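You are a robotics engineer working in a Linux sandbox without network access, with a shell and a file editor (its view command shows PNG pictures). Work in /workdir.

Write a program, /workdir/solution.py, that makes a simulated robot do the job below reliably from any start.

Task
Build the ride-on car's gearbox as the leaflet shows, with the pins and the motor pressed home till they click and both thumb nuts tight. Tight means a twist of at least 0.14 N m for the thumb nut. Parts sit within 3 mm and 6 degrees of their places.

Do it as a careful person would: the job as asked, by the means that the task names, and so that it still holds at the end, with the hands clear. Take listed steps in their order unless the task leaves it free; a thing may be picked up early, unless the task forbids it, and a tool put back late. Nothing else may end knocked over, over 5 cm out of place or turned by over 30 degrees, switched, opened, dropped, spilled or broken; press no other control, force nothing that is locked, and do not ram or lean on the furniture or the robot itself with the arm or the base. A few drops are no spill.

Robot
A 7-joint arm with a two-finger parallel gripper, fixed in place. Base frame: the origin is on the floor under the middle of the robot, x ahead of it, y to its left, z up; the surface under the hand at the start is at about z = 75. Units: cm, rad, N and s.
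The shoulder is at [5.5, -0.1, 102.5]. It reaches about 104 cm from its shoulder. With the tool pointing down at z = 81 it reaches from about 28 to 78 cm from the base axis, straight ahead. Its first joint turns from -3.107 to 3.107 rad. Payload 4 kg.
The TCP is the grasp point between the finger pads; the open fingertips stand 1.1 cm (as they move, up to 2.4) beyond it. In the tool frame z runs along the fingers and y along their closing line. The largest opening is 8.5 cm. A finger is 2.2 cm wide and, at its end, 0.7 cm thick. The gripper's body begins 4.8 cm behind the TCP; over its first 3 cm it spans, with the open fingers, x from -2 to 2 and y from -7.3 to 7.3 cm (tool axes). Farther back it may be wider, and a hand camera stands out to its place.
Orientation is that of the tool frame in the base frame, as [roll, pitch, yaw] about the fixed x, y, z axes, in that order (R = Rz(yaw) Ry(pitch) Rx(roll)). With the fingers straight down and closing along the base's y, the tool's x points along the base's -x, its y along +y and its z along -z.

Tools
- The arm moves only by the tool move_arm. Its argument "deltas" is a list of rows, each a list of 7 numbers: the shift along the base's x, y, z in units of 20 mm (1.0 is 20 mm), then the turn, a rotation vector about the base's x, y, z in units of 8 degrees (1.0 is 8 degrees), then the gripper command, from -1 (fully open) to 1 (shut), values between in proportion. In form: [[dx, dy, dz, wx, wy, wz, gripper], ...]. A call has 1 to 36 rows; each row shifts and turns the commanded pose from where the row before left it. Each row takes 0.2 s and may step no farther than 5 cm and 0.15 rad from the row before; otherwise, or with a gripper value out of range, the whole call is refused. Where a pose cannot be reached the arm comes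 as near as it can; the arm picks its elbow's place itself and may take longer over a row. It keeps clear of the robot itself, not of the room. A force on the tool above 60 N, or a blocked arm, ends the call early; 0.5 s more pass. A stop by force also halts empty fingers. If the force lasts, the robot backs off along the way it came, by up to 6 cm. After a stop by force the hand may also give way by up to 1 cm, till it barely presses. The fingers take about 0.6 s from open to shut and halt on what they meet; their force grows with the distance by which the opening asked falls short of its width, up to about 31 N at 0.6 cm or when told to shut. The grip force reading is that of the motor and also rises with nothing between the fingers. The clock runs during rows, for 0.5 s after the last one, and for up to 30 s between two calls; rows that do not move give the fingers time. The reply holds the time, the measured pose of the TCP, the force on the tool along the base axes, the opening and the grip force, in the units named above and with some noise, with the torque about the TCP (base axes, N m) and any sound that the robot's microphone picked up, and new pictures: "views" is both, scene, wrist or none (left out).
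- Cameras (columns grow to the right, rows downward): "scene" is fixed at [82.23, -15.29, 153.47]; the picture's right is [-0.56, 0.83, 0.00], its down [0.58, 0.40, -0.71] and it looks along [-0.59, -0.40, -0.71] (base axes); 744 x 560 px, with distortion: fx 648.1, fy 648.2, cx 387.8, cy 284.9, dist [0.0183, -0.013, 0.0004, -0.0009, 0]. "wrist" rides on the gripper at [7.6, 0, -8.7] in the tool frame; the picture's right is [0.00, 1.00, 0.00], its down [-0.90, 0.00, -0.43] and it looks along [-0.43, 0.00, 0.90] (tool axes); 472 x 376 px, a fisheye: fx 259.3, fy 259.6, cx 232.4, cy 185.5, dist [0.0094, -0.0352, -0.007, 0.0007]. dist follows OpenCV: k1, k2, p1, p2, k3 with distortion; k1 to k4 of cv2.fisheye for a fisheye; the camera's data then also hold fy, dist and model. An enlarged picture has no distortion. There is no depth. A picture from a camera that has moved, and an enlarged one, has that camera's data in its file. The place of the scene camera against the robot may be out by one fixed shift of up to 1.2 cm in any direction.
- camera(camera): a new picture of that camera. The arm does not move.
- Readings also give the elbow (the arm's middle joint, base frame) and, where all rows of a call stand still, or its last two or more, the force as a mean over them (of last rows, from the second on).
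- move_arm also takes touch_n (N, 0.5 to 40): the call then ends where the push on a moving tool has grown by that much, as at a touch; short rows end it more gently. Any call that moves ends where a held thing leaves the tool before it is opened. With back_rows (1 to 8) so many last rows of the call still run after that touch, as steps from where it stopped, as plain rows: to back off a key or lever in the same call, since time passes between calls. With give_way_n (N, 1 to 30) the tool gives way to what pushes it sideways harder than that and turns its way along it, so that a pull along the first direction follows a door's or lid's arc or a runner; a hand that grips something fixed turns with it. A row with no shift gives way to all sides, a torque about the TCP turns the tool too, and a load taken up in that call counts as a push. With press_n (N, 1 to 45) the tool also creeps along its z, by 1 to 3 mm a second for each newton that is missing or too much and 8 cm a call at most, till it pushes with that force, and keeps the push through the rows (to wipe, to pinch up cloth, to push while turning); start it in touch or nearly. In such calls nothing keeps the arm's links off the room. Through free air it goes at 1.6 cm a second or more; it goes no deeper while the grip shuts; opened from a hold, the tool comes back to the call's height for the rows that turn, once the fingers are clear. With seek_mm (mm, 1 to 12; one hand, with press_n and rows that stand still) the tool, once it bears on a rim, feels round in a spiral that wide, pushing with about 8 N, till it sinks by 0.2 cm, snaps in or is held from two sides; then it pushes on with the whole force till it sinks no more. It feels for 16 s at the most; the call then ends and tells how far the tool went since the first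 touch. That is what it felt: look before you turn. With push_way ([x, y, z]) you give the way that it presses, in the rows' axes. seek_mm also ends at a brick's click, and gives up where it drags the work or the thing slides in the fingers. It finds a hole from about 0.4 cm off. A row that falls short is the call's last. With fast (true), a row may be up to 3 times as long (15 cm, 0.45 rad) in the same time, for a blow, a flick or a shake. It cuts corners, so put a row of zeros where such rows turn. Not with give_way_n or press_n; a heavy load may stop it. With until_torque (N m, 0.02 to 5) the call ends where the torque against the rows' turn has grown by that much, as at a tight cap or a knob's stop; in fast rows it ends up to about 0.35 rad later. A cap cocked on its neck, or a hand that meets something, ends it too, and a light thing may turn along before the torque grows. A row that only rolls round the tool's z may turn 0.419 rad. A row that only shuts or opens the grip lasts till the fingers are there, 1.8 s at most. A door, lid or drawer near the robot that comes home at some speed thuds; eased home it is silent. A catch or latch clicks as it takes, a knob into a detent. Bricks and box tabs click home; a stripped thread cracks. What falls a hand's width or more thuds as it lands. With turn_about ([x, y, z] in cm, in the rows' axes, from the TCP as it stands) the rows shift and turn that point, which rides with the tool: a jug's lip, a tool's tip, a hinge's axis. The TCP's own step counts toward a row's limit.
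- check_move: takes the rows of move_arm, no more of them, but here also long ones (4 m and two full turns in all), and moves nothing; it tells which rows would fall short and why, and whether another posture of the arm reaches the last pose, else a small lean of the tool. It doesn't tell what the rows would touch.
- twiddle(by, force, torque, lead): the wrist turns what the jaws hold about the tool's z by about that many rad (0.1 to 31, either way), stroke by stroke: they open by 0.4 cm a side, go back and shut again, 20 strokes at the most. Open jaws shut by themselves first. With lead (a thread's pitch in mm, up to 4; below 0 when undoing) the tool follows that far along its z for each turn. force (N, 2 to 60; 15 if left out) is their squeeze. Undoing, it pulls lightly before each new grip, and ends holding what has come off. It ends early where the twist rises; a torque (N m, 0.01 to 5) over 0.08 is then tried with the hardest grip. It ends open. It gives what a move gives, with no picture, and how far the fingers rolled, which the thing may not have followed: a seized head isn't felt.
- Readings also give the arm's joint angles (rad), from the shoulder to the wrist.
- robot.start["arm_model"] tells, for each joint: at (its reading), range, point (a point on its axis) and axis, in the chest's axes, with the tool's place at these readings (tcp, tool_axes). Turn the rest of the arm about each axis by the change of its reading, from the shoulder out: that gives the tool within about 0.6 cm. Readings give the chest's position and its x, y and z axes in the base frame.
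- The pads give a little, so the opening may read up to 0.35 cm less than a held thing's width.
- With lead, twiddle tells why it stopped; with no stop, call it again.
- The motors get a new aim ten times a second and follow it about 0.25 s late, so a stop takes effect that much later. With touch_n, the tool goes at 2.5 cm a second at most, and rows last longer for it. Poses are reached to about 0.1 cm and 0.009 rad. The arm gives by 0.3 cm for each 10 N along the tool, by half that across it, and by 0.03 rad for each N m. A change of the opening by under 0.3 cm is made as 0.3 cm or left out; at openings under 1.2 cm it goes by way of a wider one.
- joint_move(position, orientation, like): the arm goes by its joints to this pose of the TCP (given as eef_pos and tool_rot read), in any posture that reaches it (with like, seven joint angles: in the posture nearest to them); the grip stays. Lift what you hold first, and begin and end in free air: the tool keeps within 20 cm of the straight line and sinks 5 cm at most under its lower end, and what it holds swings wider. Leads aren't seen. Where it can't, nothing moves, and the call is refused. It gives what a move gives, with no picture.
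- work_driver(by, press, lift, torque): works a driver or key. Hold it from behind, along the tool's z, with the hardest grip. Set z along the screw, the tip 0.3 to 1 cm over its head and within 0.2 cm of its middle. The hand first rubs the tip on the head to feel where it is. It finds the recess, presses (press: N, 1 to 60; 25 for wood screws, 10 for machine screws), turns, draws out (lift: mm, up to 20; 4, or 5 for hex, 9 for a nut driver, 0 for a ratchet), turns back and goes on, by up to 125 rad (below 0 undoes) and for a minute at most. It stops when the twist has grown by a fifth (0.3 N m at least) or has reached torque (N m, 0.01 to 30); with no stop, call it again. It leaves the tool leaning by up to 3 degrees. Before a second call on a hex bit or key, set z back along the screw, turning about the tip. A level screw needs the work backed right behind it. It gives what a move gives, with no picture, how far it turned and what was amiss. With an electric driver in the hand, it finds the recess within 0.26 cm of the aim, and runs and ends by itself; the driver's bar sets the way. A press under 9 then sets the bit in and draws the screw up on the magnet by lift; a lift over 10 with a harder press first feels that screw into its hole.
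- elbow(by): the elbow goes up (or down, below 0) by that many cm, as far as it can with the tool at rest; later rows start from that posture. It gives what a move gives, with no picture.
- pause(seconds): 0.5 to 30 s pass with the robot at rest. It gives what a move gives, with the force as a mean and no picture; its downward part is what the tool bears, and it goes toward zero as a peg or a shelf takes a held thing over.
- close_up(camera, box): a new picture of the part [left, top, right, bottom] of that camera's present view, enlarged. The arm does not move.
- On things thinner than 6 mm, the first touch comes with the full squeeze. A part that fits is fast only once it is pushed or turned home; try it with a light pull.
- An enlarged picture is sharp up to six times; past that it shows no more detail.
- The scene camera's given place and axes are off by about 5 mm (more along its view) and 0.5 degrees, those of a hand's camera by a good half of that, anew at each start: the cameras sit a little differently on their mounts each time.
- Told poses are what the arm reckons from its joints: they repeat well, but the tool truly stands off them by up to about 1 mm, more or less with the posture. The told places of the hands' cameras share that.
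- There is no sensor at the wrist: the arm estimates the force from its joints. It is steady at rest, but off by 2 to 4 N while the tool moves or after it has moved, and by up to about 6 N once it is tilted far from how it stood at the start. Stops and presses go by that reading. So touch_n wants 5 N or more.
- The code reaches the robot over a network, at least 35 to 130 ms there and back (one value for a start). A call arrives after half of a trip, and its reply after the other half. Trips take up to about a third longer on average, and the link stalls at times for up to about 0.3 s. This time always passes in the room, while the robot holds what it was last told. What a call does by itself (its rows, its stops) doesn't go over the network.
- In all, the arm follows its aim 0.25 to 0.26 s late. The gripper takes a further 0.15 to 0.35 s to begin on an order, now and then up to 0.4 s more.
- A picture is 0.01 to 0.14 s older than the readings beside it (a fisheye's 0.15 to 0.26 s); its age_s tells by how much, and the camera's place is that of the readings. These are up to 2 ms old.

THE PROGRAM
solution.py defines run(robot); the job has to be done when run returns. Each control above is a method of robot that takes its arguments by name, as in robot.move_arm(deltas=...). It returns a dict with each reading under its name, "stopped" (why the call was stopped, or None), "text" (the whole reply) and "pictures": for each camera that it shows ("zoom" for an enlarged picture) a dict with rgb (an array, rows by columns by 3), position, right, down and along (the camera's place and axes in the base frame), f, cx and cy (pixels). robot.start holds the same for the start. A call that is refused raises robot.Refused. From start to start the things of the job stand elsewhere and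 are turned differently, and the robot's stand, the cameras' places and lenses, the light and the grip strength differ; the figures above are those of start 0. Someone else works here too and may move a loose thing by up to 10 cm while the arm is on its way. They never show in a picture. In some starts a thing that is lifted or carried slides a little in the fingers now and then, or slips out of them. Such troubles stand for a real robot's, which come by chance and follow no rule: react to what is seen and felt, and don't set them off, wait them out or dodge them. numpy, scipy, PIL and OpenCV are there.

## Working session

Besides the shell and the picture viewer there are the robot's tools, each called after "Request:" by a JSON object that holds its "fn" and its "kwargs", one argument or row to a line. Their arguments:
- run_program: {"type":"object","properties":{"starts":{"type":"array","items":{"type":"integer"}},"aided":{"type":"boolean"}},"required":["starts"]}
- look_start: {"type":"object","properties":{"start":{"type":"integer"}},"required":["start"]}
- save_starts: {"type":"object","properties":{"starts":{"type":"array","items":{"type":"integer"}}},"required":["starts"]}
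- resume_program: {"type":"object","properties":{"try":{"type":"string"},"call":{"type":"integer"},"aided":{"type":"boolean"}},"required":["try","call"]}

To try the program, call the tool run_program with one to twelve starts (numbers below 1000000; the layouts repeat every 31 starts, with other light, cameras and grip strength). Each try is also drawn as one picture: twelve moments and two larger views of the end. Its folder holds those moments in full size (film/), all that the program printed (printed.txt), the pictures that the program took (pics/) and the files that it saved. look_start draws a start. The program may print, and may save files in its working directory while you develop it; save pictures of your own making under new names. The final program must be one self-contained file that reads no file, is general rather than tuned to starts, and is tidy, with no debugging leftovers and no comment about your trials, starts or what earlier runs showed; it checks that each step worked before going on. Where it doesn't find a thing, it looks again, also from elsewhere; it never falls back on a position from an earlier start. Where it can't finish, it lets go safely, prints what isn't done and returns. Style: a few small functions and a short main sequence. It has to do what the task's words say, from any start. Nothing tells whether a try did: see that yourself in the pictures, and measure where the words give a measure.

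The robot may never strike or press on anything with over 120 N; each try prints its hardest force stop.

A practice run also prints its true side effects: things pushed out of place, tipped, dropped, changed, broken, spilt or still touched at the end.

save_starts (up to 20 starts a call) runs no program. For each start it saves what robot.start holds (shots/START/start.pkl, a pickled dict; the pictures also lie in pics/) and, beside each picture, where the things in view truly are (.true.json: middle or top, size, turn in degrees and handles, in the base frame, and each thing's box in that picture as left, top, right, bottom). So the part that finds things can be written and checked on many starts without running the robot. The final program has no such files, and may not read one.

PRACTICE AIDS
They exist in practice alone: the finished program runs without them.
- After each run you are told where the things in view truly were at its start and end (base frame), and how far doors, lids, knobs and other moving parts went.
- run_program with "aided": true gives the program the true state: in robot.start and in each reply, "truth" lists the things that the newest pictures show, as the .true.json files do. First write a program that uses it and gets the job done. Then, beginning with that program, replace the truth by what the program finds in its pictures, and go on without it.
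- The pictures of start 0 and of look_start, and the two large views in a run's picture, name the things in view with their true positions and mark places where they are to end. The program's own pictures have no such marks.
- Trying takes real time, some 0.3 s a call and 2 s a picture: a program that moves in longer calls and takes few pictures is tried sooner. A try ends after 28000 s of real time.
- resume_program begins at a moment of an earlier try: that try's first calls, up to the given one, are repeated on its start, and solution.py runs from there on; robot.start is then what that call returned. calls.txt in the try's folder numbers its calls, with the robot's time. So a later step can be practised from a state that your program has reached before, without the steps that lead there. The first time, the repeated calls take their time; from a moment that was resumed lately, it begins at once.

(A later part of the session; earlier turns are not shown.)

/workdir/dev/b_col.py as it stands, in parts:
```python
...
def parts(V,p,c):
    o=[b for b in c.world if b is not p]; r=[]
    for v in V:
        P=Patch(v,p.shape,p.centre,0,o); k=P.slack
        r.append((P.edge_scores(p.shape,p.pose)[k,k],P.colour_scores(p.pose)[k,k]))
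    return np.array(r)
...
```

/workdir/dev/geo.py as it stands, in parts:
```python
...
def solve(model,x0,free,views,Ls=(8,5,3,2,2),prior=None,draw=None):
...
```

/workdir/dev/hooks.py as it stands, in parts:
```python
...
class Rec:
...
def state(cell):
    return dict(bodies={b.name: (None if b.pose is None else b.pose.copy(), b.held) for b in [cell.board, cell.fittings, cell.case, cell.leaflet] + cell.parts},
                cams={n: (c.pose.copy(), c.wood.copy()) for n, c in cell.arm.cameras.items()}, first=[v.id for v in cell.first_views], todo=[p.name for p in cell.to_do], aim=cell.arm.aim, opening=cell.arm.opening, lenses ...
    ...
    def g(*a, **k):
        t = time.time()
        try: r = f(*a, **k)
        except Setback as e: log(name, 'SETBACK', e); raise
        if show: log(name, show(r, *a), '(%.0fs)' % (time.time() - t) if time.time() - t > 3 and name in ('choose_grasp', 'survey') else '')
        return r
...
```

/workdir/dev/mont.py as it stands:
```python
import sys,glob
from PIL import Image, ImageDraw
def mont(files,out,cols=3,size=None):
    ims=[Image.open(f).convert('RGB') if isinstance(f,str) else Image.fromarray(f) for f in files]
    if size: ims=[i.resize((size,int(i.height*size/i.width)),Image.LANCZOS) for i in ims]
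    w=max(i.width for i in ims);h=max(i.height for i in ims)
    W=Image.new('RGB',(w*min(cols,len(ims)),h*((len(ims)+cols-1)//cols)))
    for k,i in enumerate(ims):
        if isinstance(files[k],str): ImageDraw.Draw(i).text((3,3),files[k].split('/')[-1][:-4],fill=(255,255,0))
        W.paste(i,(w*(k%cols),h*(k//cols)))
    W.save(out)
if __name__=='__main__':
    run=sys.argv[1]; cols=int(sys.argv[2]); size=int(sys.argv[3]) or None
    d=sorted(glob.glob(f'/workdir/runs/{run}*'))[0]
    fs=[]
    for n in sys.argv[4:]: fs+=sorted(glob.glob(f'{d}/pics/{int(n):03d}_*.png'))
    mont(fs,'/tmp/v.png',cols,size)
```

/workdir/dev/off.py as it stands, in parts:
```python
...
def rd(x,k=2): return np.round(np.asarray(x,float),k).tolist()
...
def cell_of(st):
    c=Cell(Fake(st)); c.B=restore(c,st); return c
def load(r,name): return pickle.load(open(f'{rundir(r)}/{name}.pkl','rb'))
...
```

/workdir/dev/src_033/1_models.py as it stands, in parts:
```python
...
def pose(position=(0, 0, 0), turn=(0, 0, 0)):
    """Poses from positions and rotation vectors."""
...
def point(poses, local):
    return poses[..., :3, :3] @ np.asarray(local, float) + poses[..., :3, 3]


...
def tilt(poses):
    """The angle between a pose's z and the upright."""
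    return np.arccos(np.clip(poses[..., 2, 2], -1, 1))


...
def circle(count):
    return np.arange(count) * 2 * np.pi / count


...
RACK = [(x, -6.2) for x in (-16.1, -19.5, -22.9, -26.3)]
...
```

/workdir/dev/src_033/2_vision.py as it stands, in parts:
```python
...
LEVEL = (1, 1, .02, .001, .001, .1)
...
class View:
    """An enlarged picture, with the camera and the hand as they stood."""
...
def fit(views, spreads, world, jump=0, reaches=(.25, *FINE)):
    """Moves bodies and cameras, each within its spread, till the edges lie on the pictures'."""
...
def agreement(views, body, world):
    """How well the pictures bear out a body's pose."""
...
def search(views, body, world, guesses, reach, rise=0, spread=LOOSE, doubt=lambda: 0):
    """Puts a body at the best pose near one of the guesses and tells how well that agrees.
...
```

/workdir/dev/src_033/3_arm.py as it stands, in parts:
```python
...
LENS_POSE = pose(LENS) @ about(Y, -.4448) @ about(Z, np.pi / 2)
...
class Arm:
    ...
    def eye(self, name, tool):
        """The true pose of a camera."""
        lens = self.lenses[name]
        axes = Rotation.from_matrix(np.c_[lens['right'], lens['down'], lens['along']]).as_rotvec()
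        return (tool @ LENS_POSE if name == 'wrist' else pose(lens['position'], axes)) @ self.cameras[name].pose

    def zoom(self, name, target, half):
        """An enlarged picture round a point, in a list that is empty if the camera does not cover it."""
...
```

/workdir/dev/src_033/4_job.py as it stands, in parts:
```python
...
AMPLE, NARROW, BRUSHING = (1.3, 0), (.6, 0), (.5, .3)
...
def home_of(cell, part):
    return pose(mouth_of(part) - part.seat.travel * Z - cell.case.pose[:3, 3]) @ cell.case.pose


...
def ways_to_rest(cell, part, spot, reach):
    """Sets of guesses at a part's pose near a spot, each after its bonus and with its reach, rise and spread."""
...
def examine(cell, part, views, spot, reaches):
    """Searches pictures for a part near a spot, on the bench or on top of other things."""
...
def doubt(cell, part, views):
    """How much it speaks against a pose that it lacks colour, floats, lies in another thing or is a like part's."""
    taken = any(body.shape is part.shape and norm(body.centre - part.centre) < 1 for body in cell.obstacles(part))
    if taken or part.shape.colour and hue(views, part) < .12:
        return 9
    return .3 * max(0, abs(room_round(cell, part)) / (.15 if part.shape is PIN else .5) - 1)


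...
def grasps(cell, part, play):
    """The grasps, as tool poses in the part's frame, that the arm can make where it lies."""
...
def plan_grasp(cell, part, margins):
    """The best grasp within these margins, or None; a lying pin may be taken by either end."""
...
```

Request:
{"fn": "resume_program", "kwargs": {
  "try": "033_start117",
  "call": 6
}}

```text
start 117: the program crashed; ended at 23 s after 0 calls; force stops 0; side effects: none; picture: runs/034_start117/film.png
truly, at the start (base frame, cm): output gear middle [49.6, 6.2, 77.4], turned 16.0 degrees; blue gear middle [67.6, 6.8, 76.4], turned -29.0 degrees; orange gear middle [55.5, 19.7, 77.7], turned 27.0 degrees; green gear middle [60.6, 27.5, 77.6], turned 179.0 degrees; gearbox cover middle [34.1, 48.7, 78.8], turned 59.0 degrees; steel pin middle [18.5, 44.2, 79.0], turned -45.0 degrees; steel pin middle [20.9, 41.8, 79.0], turned -45.0 degrees; steel pin middle [23.3, 39.4, 79.0], turned -45.0 degrees; steel pin middle [25.7, 37.0, 79.0], turned -45.0 degrees; thumb nut middle [29.7, 58.4, 77.0], turned 151.0 degrees; thumb nut middle [33.2, 20.3, 77.0], turned -105.0 degrees; drive motor middle [71.7, 19.1, 79.7], turned 87.0 degrees; gearbox case middle [41.4, 30.0, 79.9], turned -45.0 degrees; gearbox job board middle [41.4, 30.1, 77.1], turned -45.0 degrees
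truly, at the end (base frame, cm): output gear middle [49.6, 6.2, 77.4], turned 16.0 degrees; blue gear middle [67.6, 6.8, 76.4], turned -29.0 degrees; orange gear middle [55.5, 19.7, 77.7], turned 27.0 degrees; green gear middle [60.6, 27.5, 77.6], turned 179.0 degrees; gearbox cover middle [34.1, 48.7, 78.8], turned 59.0 degrees; steel pin middle [18.5, 44.2, 79.0], turned -45.0 degrees; steel pin middle [20.9, 41.8, 79.0], turned -45.0 degrees; steel pin middle [23.3, 39.4, 79.0], turned -45.0 degrees; steel pin middle [25.7, 37.0, 79.0], turned -45.0 degrees; thumb nut middle [29.7, 58.4, 77.0], turned 151.0 degrees; thumb nut middle [33.2, 20.3, 77.0], turned -105.0 degrees; gearbox case middle [41.4, 30.0, 79.9], turned -45.0 degrees; gearbox job board middle [41.4, 30.1, 77.1], turned -45.0 degrees; test button middle [51.6, 54.4, 77.0], slid to -0.0 (shut 0.0, open 0.3); tester spring middle [51.7, 58.1, 77.5], slid to -0.0 (shut 0.0, open 0.3); battery tester middle [54.4, 57.3, 76.5], turned -45.0 degrees
truly, parts that move: test button slides from 0 (shut) to 3 (open) mm: -0 at the start, -0 to -0 on the way, -0 at the end; tester spring slides from 0 (shut) to 3 (open) mm: -0 at the start, -0 to -0 on the way, -0 at the end
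clock: 22.5
eef_pos: [38.64, 30.63, 92.6]
tool_rot: [-3.089, -0.015, -0.518]
force: [0.2, -1.1, 0.5]
wrist_torque: [-0.03, -0.01, 0.08]
grip_width: 8.53
grasp_force: 0.1
joint angles: [3.058, -0.962, 1.59, 1.773, 1.016, 1.405, -2.168]
elbow: [40.08, -1.61, 127.11]
out of reach, approached as far as the arm can: row 15 (row 15: joint 1 at its end (1 is at the shoulder); short by 0.4 cm and 0.052 rad)
joints allow a turn about the tool's z of: [0.873, -5.236]
chest position: [0.01, 0.0, 102.48]
chest axes: [[1.0, 0.0, 0.0], [0.0, 1.0, 0.0], [0.0, 0.0, 1.0]]
Traceback (most recent call last):
  File "solution.py", line 3, in run
    raise SystemError('probe')
SystemError: probe
```

```bash
cd /workdir; cp dev/final_033.py solution.py
```

```text
(no output)
```

View /tmp/v.png

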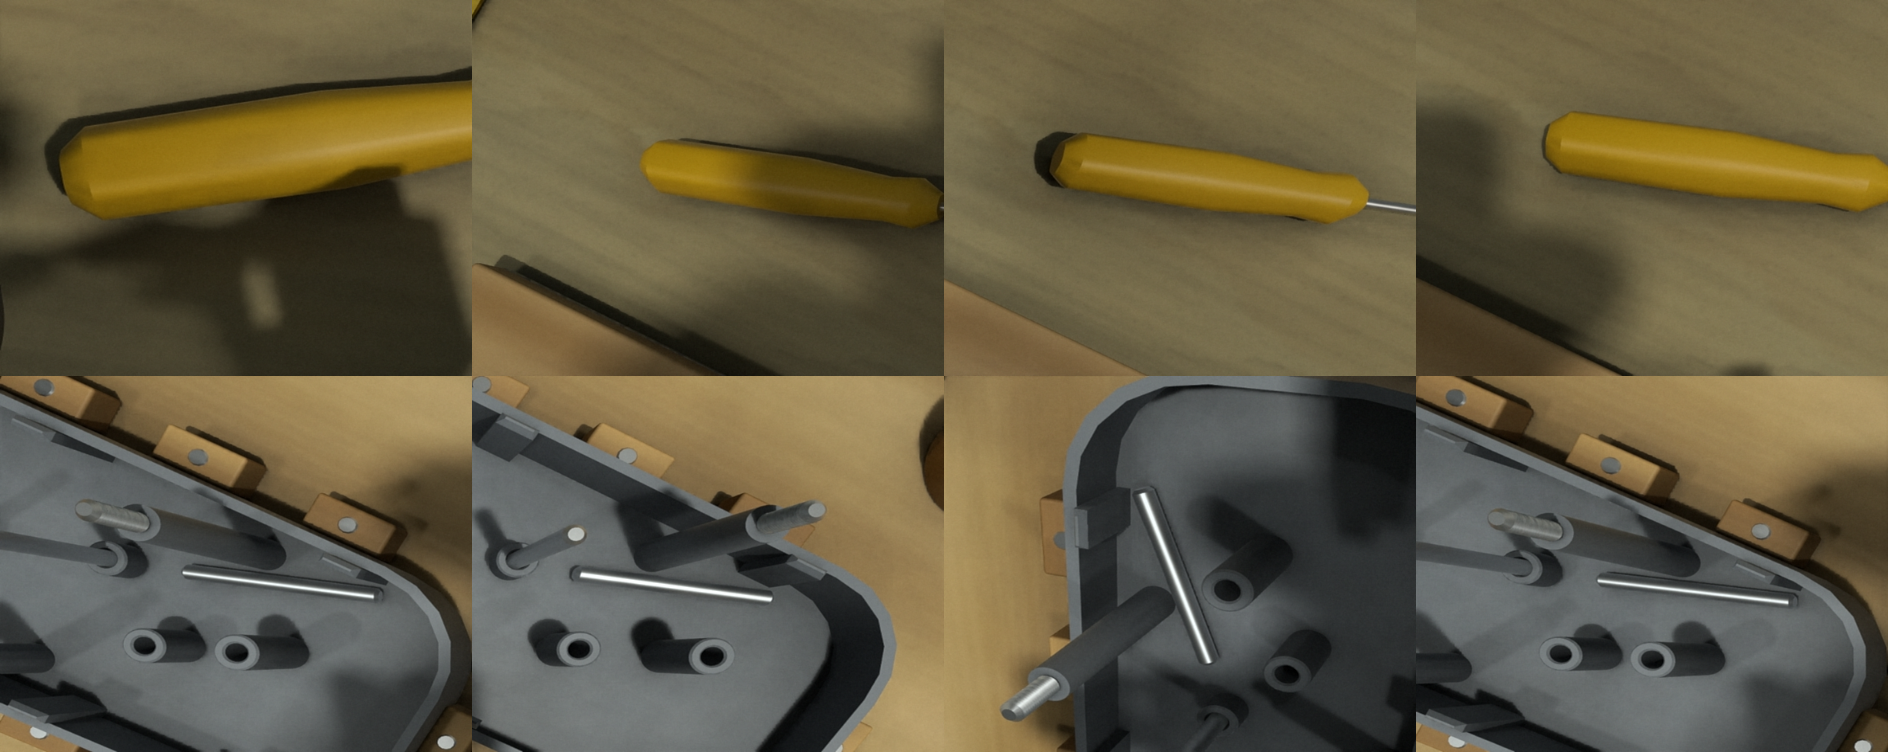

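```bash
cd /workdir/dev; cat > t_g.py <<'E'
from off import *
import re,json
Q=np.array([eval(re.search(r' q (\[.*?\])',l).group(1)) for f in glob.glob('/workdir/runs/032_*/raw.txt') for l in open(f) if ' q [' in l])
print(np.percentile(Q,[0,1,50,99,100],axis=0).round(1).T.tolist(), (abs(Q[:,2])>1.3).mean(), ((abs(Q[:,2])>1.3)&(Q[:,1]<0)).mean(), (abs(Q[:,0])>2.4).mean())
P=np.array([64.6,-15.9,79.0]); ims=[]
for f in sorted(glob.glob('/workdir/runs/033_start120/pics/*zoom.json')):
    j=json.load(open(f)); n=int(os.path.basename(f)[:3])
    if n<50 or len(ims)>=18: continue
    d=P-np.array(j['position']); z=d@j['along']
    im=cv2.imread(f[:-4]+'png')[...,::-1]; h,w=im.shape[:2]
    u=j['cx']+j['f']*(d@j['right'])/z; v=j['cy']+j['f']*(d@j['down'])/z
    if n<100 or (z>0 and 0<u<w and 0<v<h):
        im=im.copy(); cv2.circle(im,(int(u),int(v)),30,(255,0,255),1); im=cv2.resize(im,(330,264)); cv2.putText(im,str(n),(5,20),0,.7,(255,255,0),2); ims.append(im)
mont(ims,'/tmp/v.png',6,None)
E
OMP_NUM_THREADS=1 python3 t_g.py; sed -n 45,125p ../runs/033_start120/calls.txt | awk '{printf "%s:%d%s ",$1,$2,substr($4,1,1)}'; grep -n "^PIN\|^RACK\|^CASE_FLOOR\|^BOSSES\|^STUDS\|FAINT, \|^FOUND" -A1 src/*.py | cut -c1-220
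```

```text
[[-2.2, -1.8, -0.4, 2.4, 2.5], [-1.3, -1.2, 0.8, 1.2, 1.5], [-1.6, -1.0, 0.1, 2.7, 2.8], [0.0, 0.7, 1.4, 2.3, 2.5], [-1.2, -0.8, 0.0, 1.3, 1.7], [0.3, 0.3, 1.1, 1.9, 2.0], [-3.1, -2.8, -0.3, 2.1, 2.8]] 0.08970873786407767 0.0887378640776699 0.0007766990291262136
45:179m 46:179c 47:179c 48:181m 49:182m 50:183m 51:185m 52:186m 53:187m 54:189m 55:189c 56:189c 57:191m 58:192m 59:193m 60:194m 61:195m 62:197m 63:199m 64:206m 65:206c 66:211m 67:212m 68:212c 69:215m 70:215c 71:225m 72:225c 73:229m 74:230m 75:232m 76:235m 77:236m 78:237m 79:238m 80:241m 81:246m 82:246c 83:252m 84:252c 85:256m 86:256c 87:291m 88:291c 89:296m 90:297c 91:300m 92:300c 93:334m 94:334c 95:337m 96:337c 97:341m 98:341c 99:344m 100:344c 101:382m 102:382c 103:388m 104:388c 105:391m 106:391c 107:426m 108:426c 109:432m 110:432m 111:433c 112:436m 113:436c 114:470m 115:471m 116:471c 117:476m 118:476c 119:479m 120:479c 121:510m 122:510c 123:516m 124:516c 125:519m src/1_models.py:246:BOSSES = [(-4.7, 0, 1.2), (-.74, 1.061, 1.2), (1.8, -.717, 2.15), (4.337, .466, 3.08)]
src/1_models.py:247:STUDS = [(-1.6, -3.1), (2.4, 3.1)]
src/1_models.py:248:RACK = [(x, -6.2) for x in (-16.1, -19.5, -22.9, -26.3)]
src/1_models.py-249-MOTOR_AXIS = (6.701, .05)
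--
src/1_models.py:278:PIN = Shape([rod(.25, .1, 5.1, 'tbs'), ring(.15, 5.2), ring(.15, 0)], .06,
src/1_models.py-279-            handles=[Handle(.5, low, low + 1.7, cost=cost) for low, cost in ((3.5, 0), (2.6, 2), (1.75, 3))]
--
src/2_vision.py:14:FOUND = .55     # at which it counts as found
src/2_vision.py-15-PLAIN = .68     # at which a close inspection bears it out
```

View /tmp/v.png

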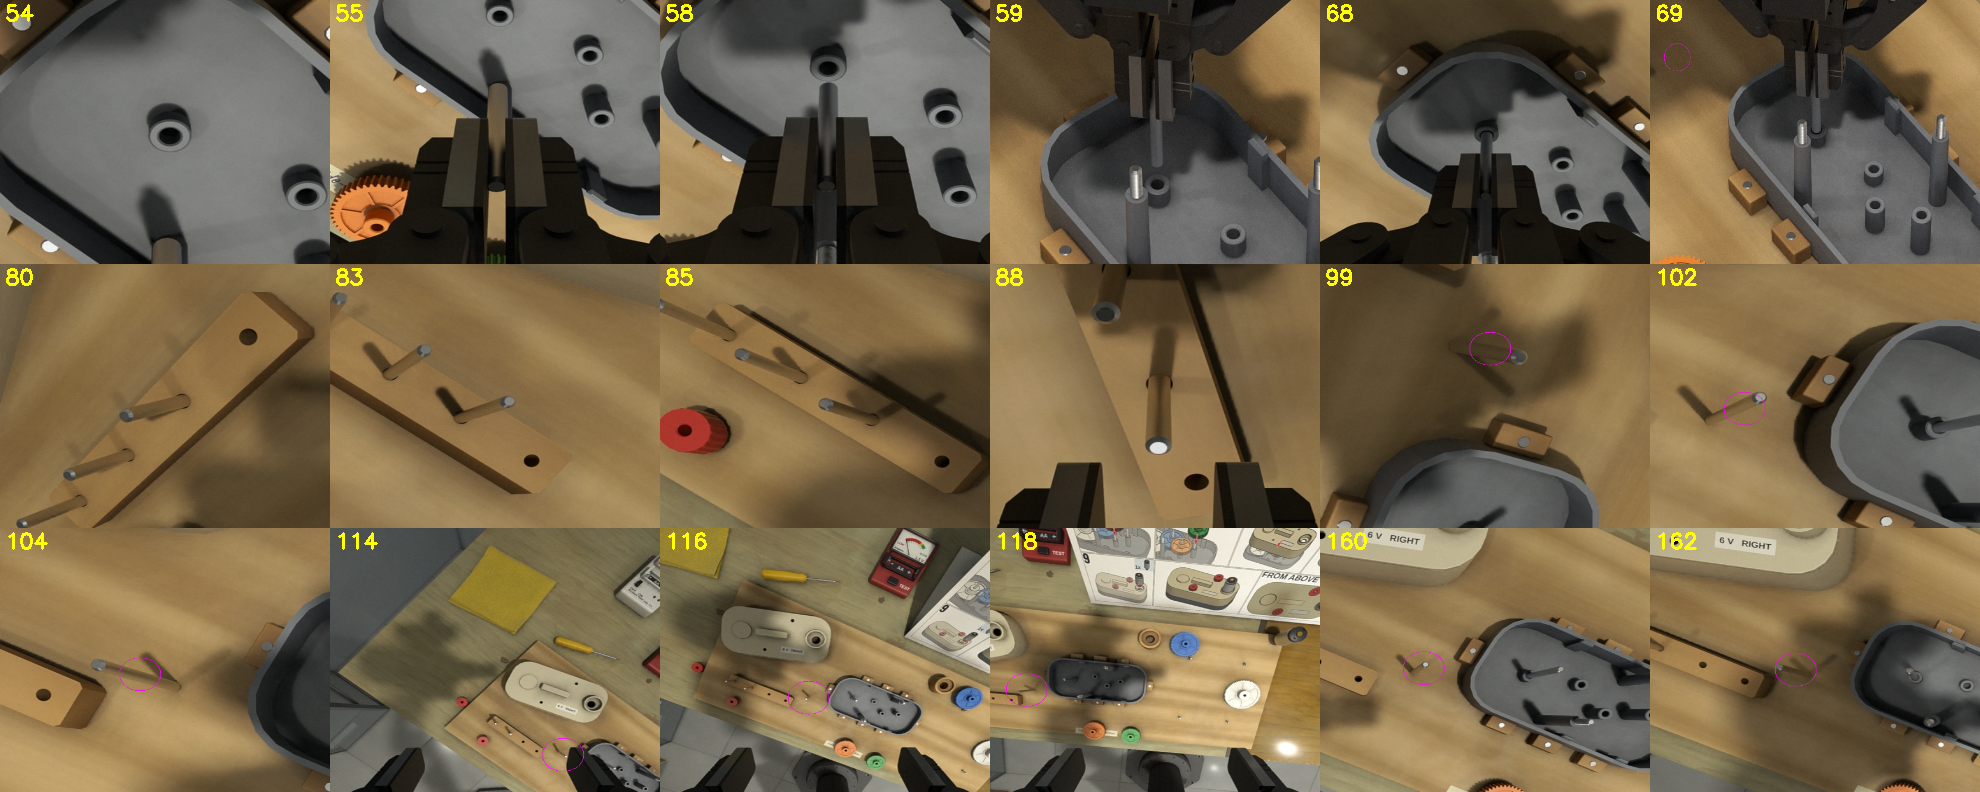

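```bash
cd /workdir/dev; sed -n 10,17p src/2_vision.py; sed -n '/^class View/,/def project/p' src/2_vision.py; cat ../runs/033_start120/pics/099_zoom.json; ls ../runs/033_start120/pics | grep png | head -12 | tr '\n' ' '; sed -n '/^def search/,/^def [a-z]*(/p' src/2_vision.py | head -40; sed -n 278,283p src/1_models.py; grep -n "^Handle" -B2 -A3 src/1_models.py
```

```text
SCENE_SHIFT = (.15, .15, .05, .0002, .0002, .0002)
STILL = (1e-4,) * 6
FINE = (.15, .1, .07, .05, .05)     # how far edges are looked for, round by round
FAINT = .33     # the agreement at which a thing counts as still there
FOUND = .55     # at which it counts as found
PLAIN = .68     # at which a close inspection bears it out
SURE = 1.1      # and at which no other pose needs to be tried

class View:
    """An enlarged picture, with the camera and the hand as they stood."""

    def __init__(self, picture, camera, tool, opening):
        self.picture, self.camera, self.tool = picture, camera, tool
        axes = np.c_[picture['right'], picture['down'], picture['along']]
        self.told = pose(picture['position'], Rotation.from_matrix(axes).as_rotvec())
        self.hand = hand_shape(round(min(opening, 8.5), 1))
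        self.log = np.log(picture['rgb'].astype(np.float32) + 8)
        self.size = np.array(self.log.shape[1::-1])

    @property
    def pose(self):
        return self.told @ self.camera.pose

    def project(self, points):
{"position": [57.42, -11.1, 99.17], "right": [0.8578, -0.3383, 0.3869], "down": [-0.4813, -0.7929, 0.3737], "along": [0.1804, -0.5068, -0.843], "f": 984.5, "cx": 244.1, "cy": 492.4, "age_s": 0.201}000_scene.png 000_wrist.png 002_zoom.png 006_zoom.png 009_zoom.png 013_zoom.png 016_zoom.png 019_zoom.png 021_zoom.png 024_zoom.png 027_zoom.png 028_zoom.png def search(views, body, world, guesses, reach, rise=0, spread=LOOSE, doubt=lambda: 0):
    """Puts a body at the best pose near one of the guesses and tells how well that agrees.

    The guesses are shifted by up to reach sideways and by up to rise in height. Doubt tells
    what speaks against the body's present pose.
    """
    shape, others = body.shape, [b for b in world if b is not body]
    centre = point(guesses, shape.centre).mean(0)
    patches = [Patch(view, shape, centre, np.hypot(reach, rise) + 1, others) for view in views]
    grain = min(patch.grain for patch in patches)
    level = np.arange(-reach, reach + 1e-6, grain * 1.3)
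    shifts = grid(level, level, np.linspace(-rise, rise, 2 * round(rise / grain / 3) + 1))
    cells = [np.clip(p.cells(centre + shifts) - p.cells(centre) + p.slack, 0, 2 * p.slack).T for p in patches]
    peaks = []
    for guess in guesses:
        total = np.mean([patch.scores(guess)[y, x] for patch, (x, y) in zip(patches, cells)], 0)
        peaks.append((total.max(), pose(shifts[total.argmax()]) @ guess))
    tried, results = [], []
    for _, body.pose in sorted(peaks, key=lambda peak: -peak[0]):
        mark = np.r_[body.pose[:3, 2 if shape.symmetric else 0], body.centre / shape.radius]
        if len(tried) < 8 and all(norm(mark - other) > .4 for other in tried) and doubt() < .7:
            tried.append(mark)
            fit(views, {body: spread}, world, reaches=grain * np.array([3, 2, 1.5, 1, .7]))
            results.append((agreement(views, body, world) - doubt(), body.pose))
    score, body.pose = max(results or [(0, body.pose)], key=lambda result: result[0])
    return score


def straighten(views, body, world):
PIN = Shape([rod(.25, .1, 5.1, 'tbs'), ring(.15, 5.2), ring(.15, 0)], .06,
            handles=[Handle(.5, low, low + 1.7, cost=cost) for low, cost in ((3.5, 0), (2.6, 2), (1.75, 3))]
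            + [Handle(5.2, -.25, .25, circle(2), 8, pose(2.6 * Z, turn * X)) for turn in (np.pi / 2, -np.pi / 2)],
            beyond=Shape([rod(.25, -1.3, -.2, 's'), rod(.25, 5.4, 6.5, 's')], .06))
NUT = Shape([rod(1.065, .3, 1.3, 'tbs'), rod(.7, 0, .3, 'bs'), ring(.28, 1.3), ring(.28, 0)], .05,
            Colour((.8, .18, -.5), (.3, .2, 1.2)), [Handle(2.16, .3, 1.3)])
97-Prism = namedtuple('Prism', 'x y half_x half_y radius low high wall edges painted')
98-# Where the pads may close on a part: round the z axis of a frame, from some headings.
99:Handle = namedtuple('Handle', 'width low high headings cost frame', defaults=(circle(24), 0, pose()))
100-# Log red/green, log blue/green and log brightness, less those of the board's wood.
101-Colour = namedtuple('Colour', 'mean spread')
102-
```

```bash
cd /workdir/dev; cat > t_h.py <<'E'
from off import *
import json
def pv(r,n,c):
    f=f'/workdir/runs/033_start{r}/pics/{n:03d}_zoom'; p=json.load(open(f+'.json')); p['rgb']=cv2.imread(f+'.png')[...,::-1].copy()
    v=View(p,c.arm.cameras['wrist'],pose(),8.5); v.tool=v.told@inv(LENS_POSE); return v
def setup(r,xy):
    c=cell_of(load('032_start102','s_pin1')); cam=c.arm.cameras['wrist']; cam.pose=pose()
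    new=pose((*xy,c.case.pose[2,3]),(0,0,np.radians(-135))); mv=new@inv(c.case.pose)
    for b in c.world: b.pose=mv@b.pose
    for b in c.parts[4:]: b.pose=None
    ns=sorted(int(os.path.basename(f)[:3]) for f in glob.glob(f'/workdir/runs/033_start{r}/pics/*zoom.png'))
    vs=[pv(r,n,c) for n in ns[1:5]]
    fit(vs,{c.case:LEVEL,cam:(.3,.3,.3,.01,.01,.01)},[c.case],jump=1.2); print('case',agreement(vs,c.case,[c.case]))
    c.board.pose=c.fittings.pose=c.case.pose
    for p,h in zip(c.pins,RACK): p.pose=c.board.pose@pose((*h,0))
    return c,ns
if sys.argv[1]=='120':
    c,ns=setup('120',(58.2,-27.3)); c.pins[0].pose=home_of(c,c.pins[0]); p=c.pins[1]; c.to_do.pop(0)
    vs=[pv('120',n,c) for n in (99,102,104)]
    for spot in (np.array([64.6,-15.9,78.8]),np.array([63.4,-17,78.8])):
      for bonus,*way in list(ways_to_rest(c,p,spot,2))[:2]:
        s=search(vs,p,c.world,*way,lambda:doubt(c,p,vs)); print(bonus,'%.2f'%s,rd(p.centre),rd(tilt(p.pose)),rd([agreement([v],p,c.world) for v in vs]))
    print('examine',examine(c,p,vs,spot,[2]),rd(p.centre),rd(tilt(p.pose)))
    vs=[pv('120',n,c) for n in ns[-4:-1]]; spot=np.array([88,-22,76.])
    d=vs[-1].told; P=np.array([d[:3,3]+d[:3,2]*(75.8-d[2,3])/d[2,2]])[0]; j=vs[-1].picture; ray=d[:3,:3]@[(vs[-1].size[0]/2-j['cx'])/j['f'],(vs[-1].size[1]/2-j['cy'])/j['f'],1]; spot=d[:3,3]+ray*(75.8-d[2,3])/ray[2]
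    print('decoy',examine(c,p,vs,spot,[2]),rd(p.centre),rd(tilt(p.pose)),rd([agreement([v],p,c.world) for v in vs]),rd(point(inv(c.board.pose),p.centre)))
else:
    c,ns=setup('123',(54.7,-9.6))
    for q in c.pins[:2]: q.pose=home_of(c,q); c.to_do.pop(0)
    p=c.pins[2]; vs=[pv('123',n,c) for n in ns[-3:]]
    print(examine(c,p,vs,np.array([54.1,-13.7,76.9]),[2]),rd(point(inv(c.case.pose),p.pose[:3,3])),rd(point(inv(c.case.pose),point(p.pose,5.2*Z))))
    pickle.dump(state(c),open('s123.pkl','wb'))
    for m in (BRUSHING,(.4,.3),(.35,.45)):
        t=time.time(); G=grasps(c,p,m[0]); g=plan_grasp(c,p,m); print(m,len(G),g and (rd(g.tool[:3,3]),g.cost,g.width),'%.0fs'%(time.time()-t))
E
export OMP_NUM_THREADS=1; (timeout 100 python3 t_h.py 120 > /tmp/a.txt 2>&1 & timeout 100 python3 t_h.py 123 > /tmp/b.txt 2>&1; wait); cat /tmp/a.txt /tmp/b.txt
```

```text
case 1.5711133
-0.2 0.28 [65.42, -17.93, 76.63] 1.57 [0.47, 0.14, 0.23]
-0.2 1.30 [64.66, -15.84, 78.94] 0.0 [1.01, 1.44, 1.46]
-0.2 0.41 [61.44, -18.52, 76.64] 1.57 [0.44, 0.41, 0.38]
-0.2 1.30 [64.66, -15.84, 78.95] 0.0 [1.01, 1.44, 1.45]
examine 1.1013665 [64.66, -15.84, 78.95] 0.0
decoy 1.0830109 [92.06, -20.6, 76.2] 1.14 [1.57, 1.75, 1.13] [-28.49, 19.27, -0.21]
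case 1.6605815
1.1238672 [5.82, 3.23, 0.53] [0.95, 1.4, 0.53]
(0.5, 0.3) 118 None 28s
(0.4, 0.3) 118 None 30s
(0.35, 0.45) 120 None 30s
```

```bash
cd /workdir/dev; sed -n '1,/^if sys.argv/p' t_h.py | head -n -1 > t_i.py; cat >> t_i.py <<'E'
c,ns=setup('120',(58.2,-27.3)); c.pins[0].pose=home_of(c,c.pins[0]); p=c.pins[1]; c.to_do.pop(0)
def spot_of(vs):
    A=np.zeros((3,3)); b=np.zeros(3)
    for v in vs:
        j=v.picture; r=v.told[:3,:3]@[(v.size[0]/2-j['cx'])/j['f'],(v.size[1]/2-j['cy'])/j['f'],1]; r/=norm(r); M=np.eye(3)-np.outer(r,r); A+=M; b+=M@v.told[:3,3]
    return np.linalg.solve(A,b)
ids,reaches=((99,102,104),([2],[3.5])) if sys.argv[1]=='a' else ((160,162),([6.4,2],))
vs=[pv('120',n,c) for n in ids]; spot=spot_of(vs); print('spot',rd(spot))
for re_ in reaches:
    t=time.time(); print(re_,examine(c,p,vs,spot,re_),rd(p.centre),rd(tilt(p.pose)),'%.0fs'%(time.time()-t),flush=True)
E
export OMP_NUM_THREADS=1; (timeout 50 python3 t_i.py a > /tmp/a.txt 2>&1 & timeout 50 python3 t_i.py b > /tmp/b.txt 2>&1; wait); cat /tmp/a.txt /tmp/b.txt; python3 - <<'E'
import glob,cv2,os
from mont import mont
f=sorted(glob.glob('/workdir/runs/033_start123/pics/*zoom.png')); ims=[]
for x in f[-24-30:-21]:
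    im=cv2.resize(cv2.imread(x)[...,::-1].copy(),(280,224)); cv2.putText(im,os.path.basename(x)[:3],(5,20),0,.7,(255,255,0),2); ims.append(im)
mont(ims,'/tmp/v.png',7,None)
E
sed -n 105,200p ../runs/033_start123/calls.txt | awk '{printf "%s:%d%s ",$1,$2,substr($4,1,1)}'
```

```text
case 1.5711133
spot [64.08, -17.48, 80.2]
[2] 1.1020204 [64.66, -15.83, 78.94] 0.0 2s
[3.5] 1.0977622 [64.66, -15.84, 78.95] 0.0 25s
case 1.5711133
spot [63.74, -18.7, 83.07]
[6.4, 2] 0.41096294312047355 [64.39, -21.02, 77.41] 1.42 38s
105:316m 106:316c 107:345m 108:345c 109:349m 110:350m 111:352m 112:360m 113:360c 114:360c 115:363m 116:364c 117:364c 118:366m 119:367m 120:367m 121:368m 122:369m 123:370m 124:371m 125:372m 126:374m 127:375m 128:376m 129:377m 130:379m 131:380m 132:381m 133:383m 134:383c 135:383c 136:385m 137:387m 138:388m 139:391m 140:396m 141:396c 142:403m 143:403c 144:406m 145:406c 146:442m 147:442c 148:448m 149:448c 150:452m 151:452c 152:485m 153:486m 154:486c 155:489m 156:489c 157:493m 158:493c 159:496m 160:497c 161:533m 162:533c 163:540m 164:540c 165:543m 166:543c 167:574m 168:575m 169:576m 170:579m 171:587m 172:587c 173:594m 174:594c 175:597m 176:597c 177:628m 178:629m 179:630m 180:633m 181:640m 182:641c 183:647m 184:648m 185:648c 186:652m 187:652c 188:683m 189:684m 190:685m 191:688m 192:695m 193:696m 194:696c 195:703m 196:703c 197:706m 198:707m 199:708c 200:738m 
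```

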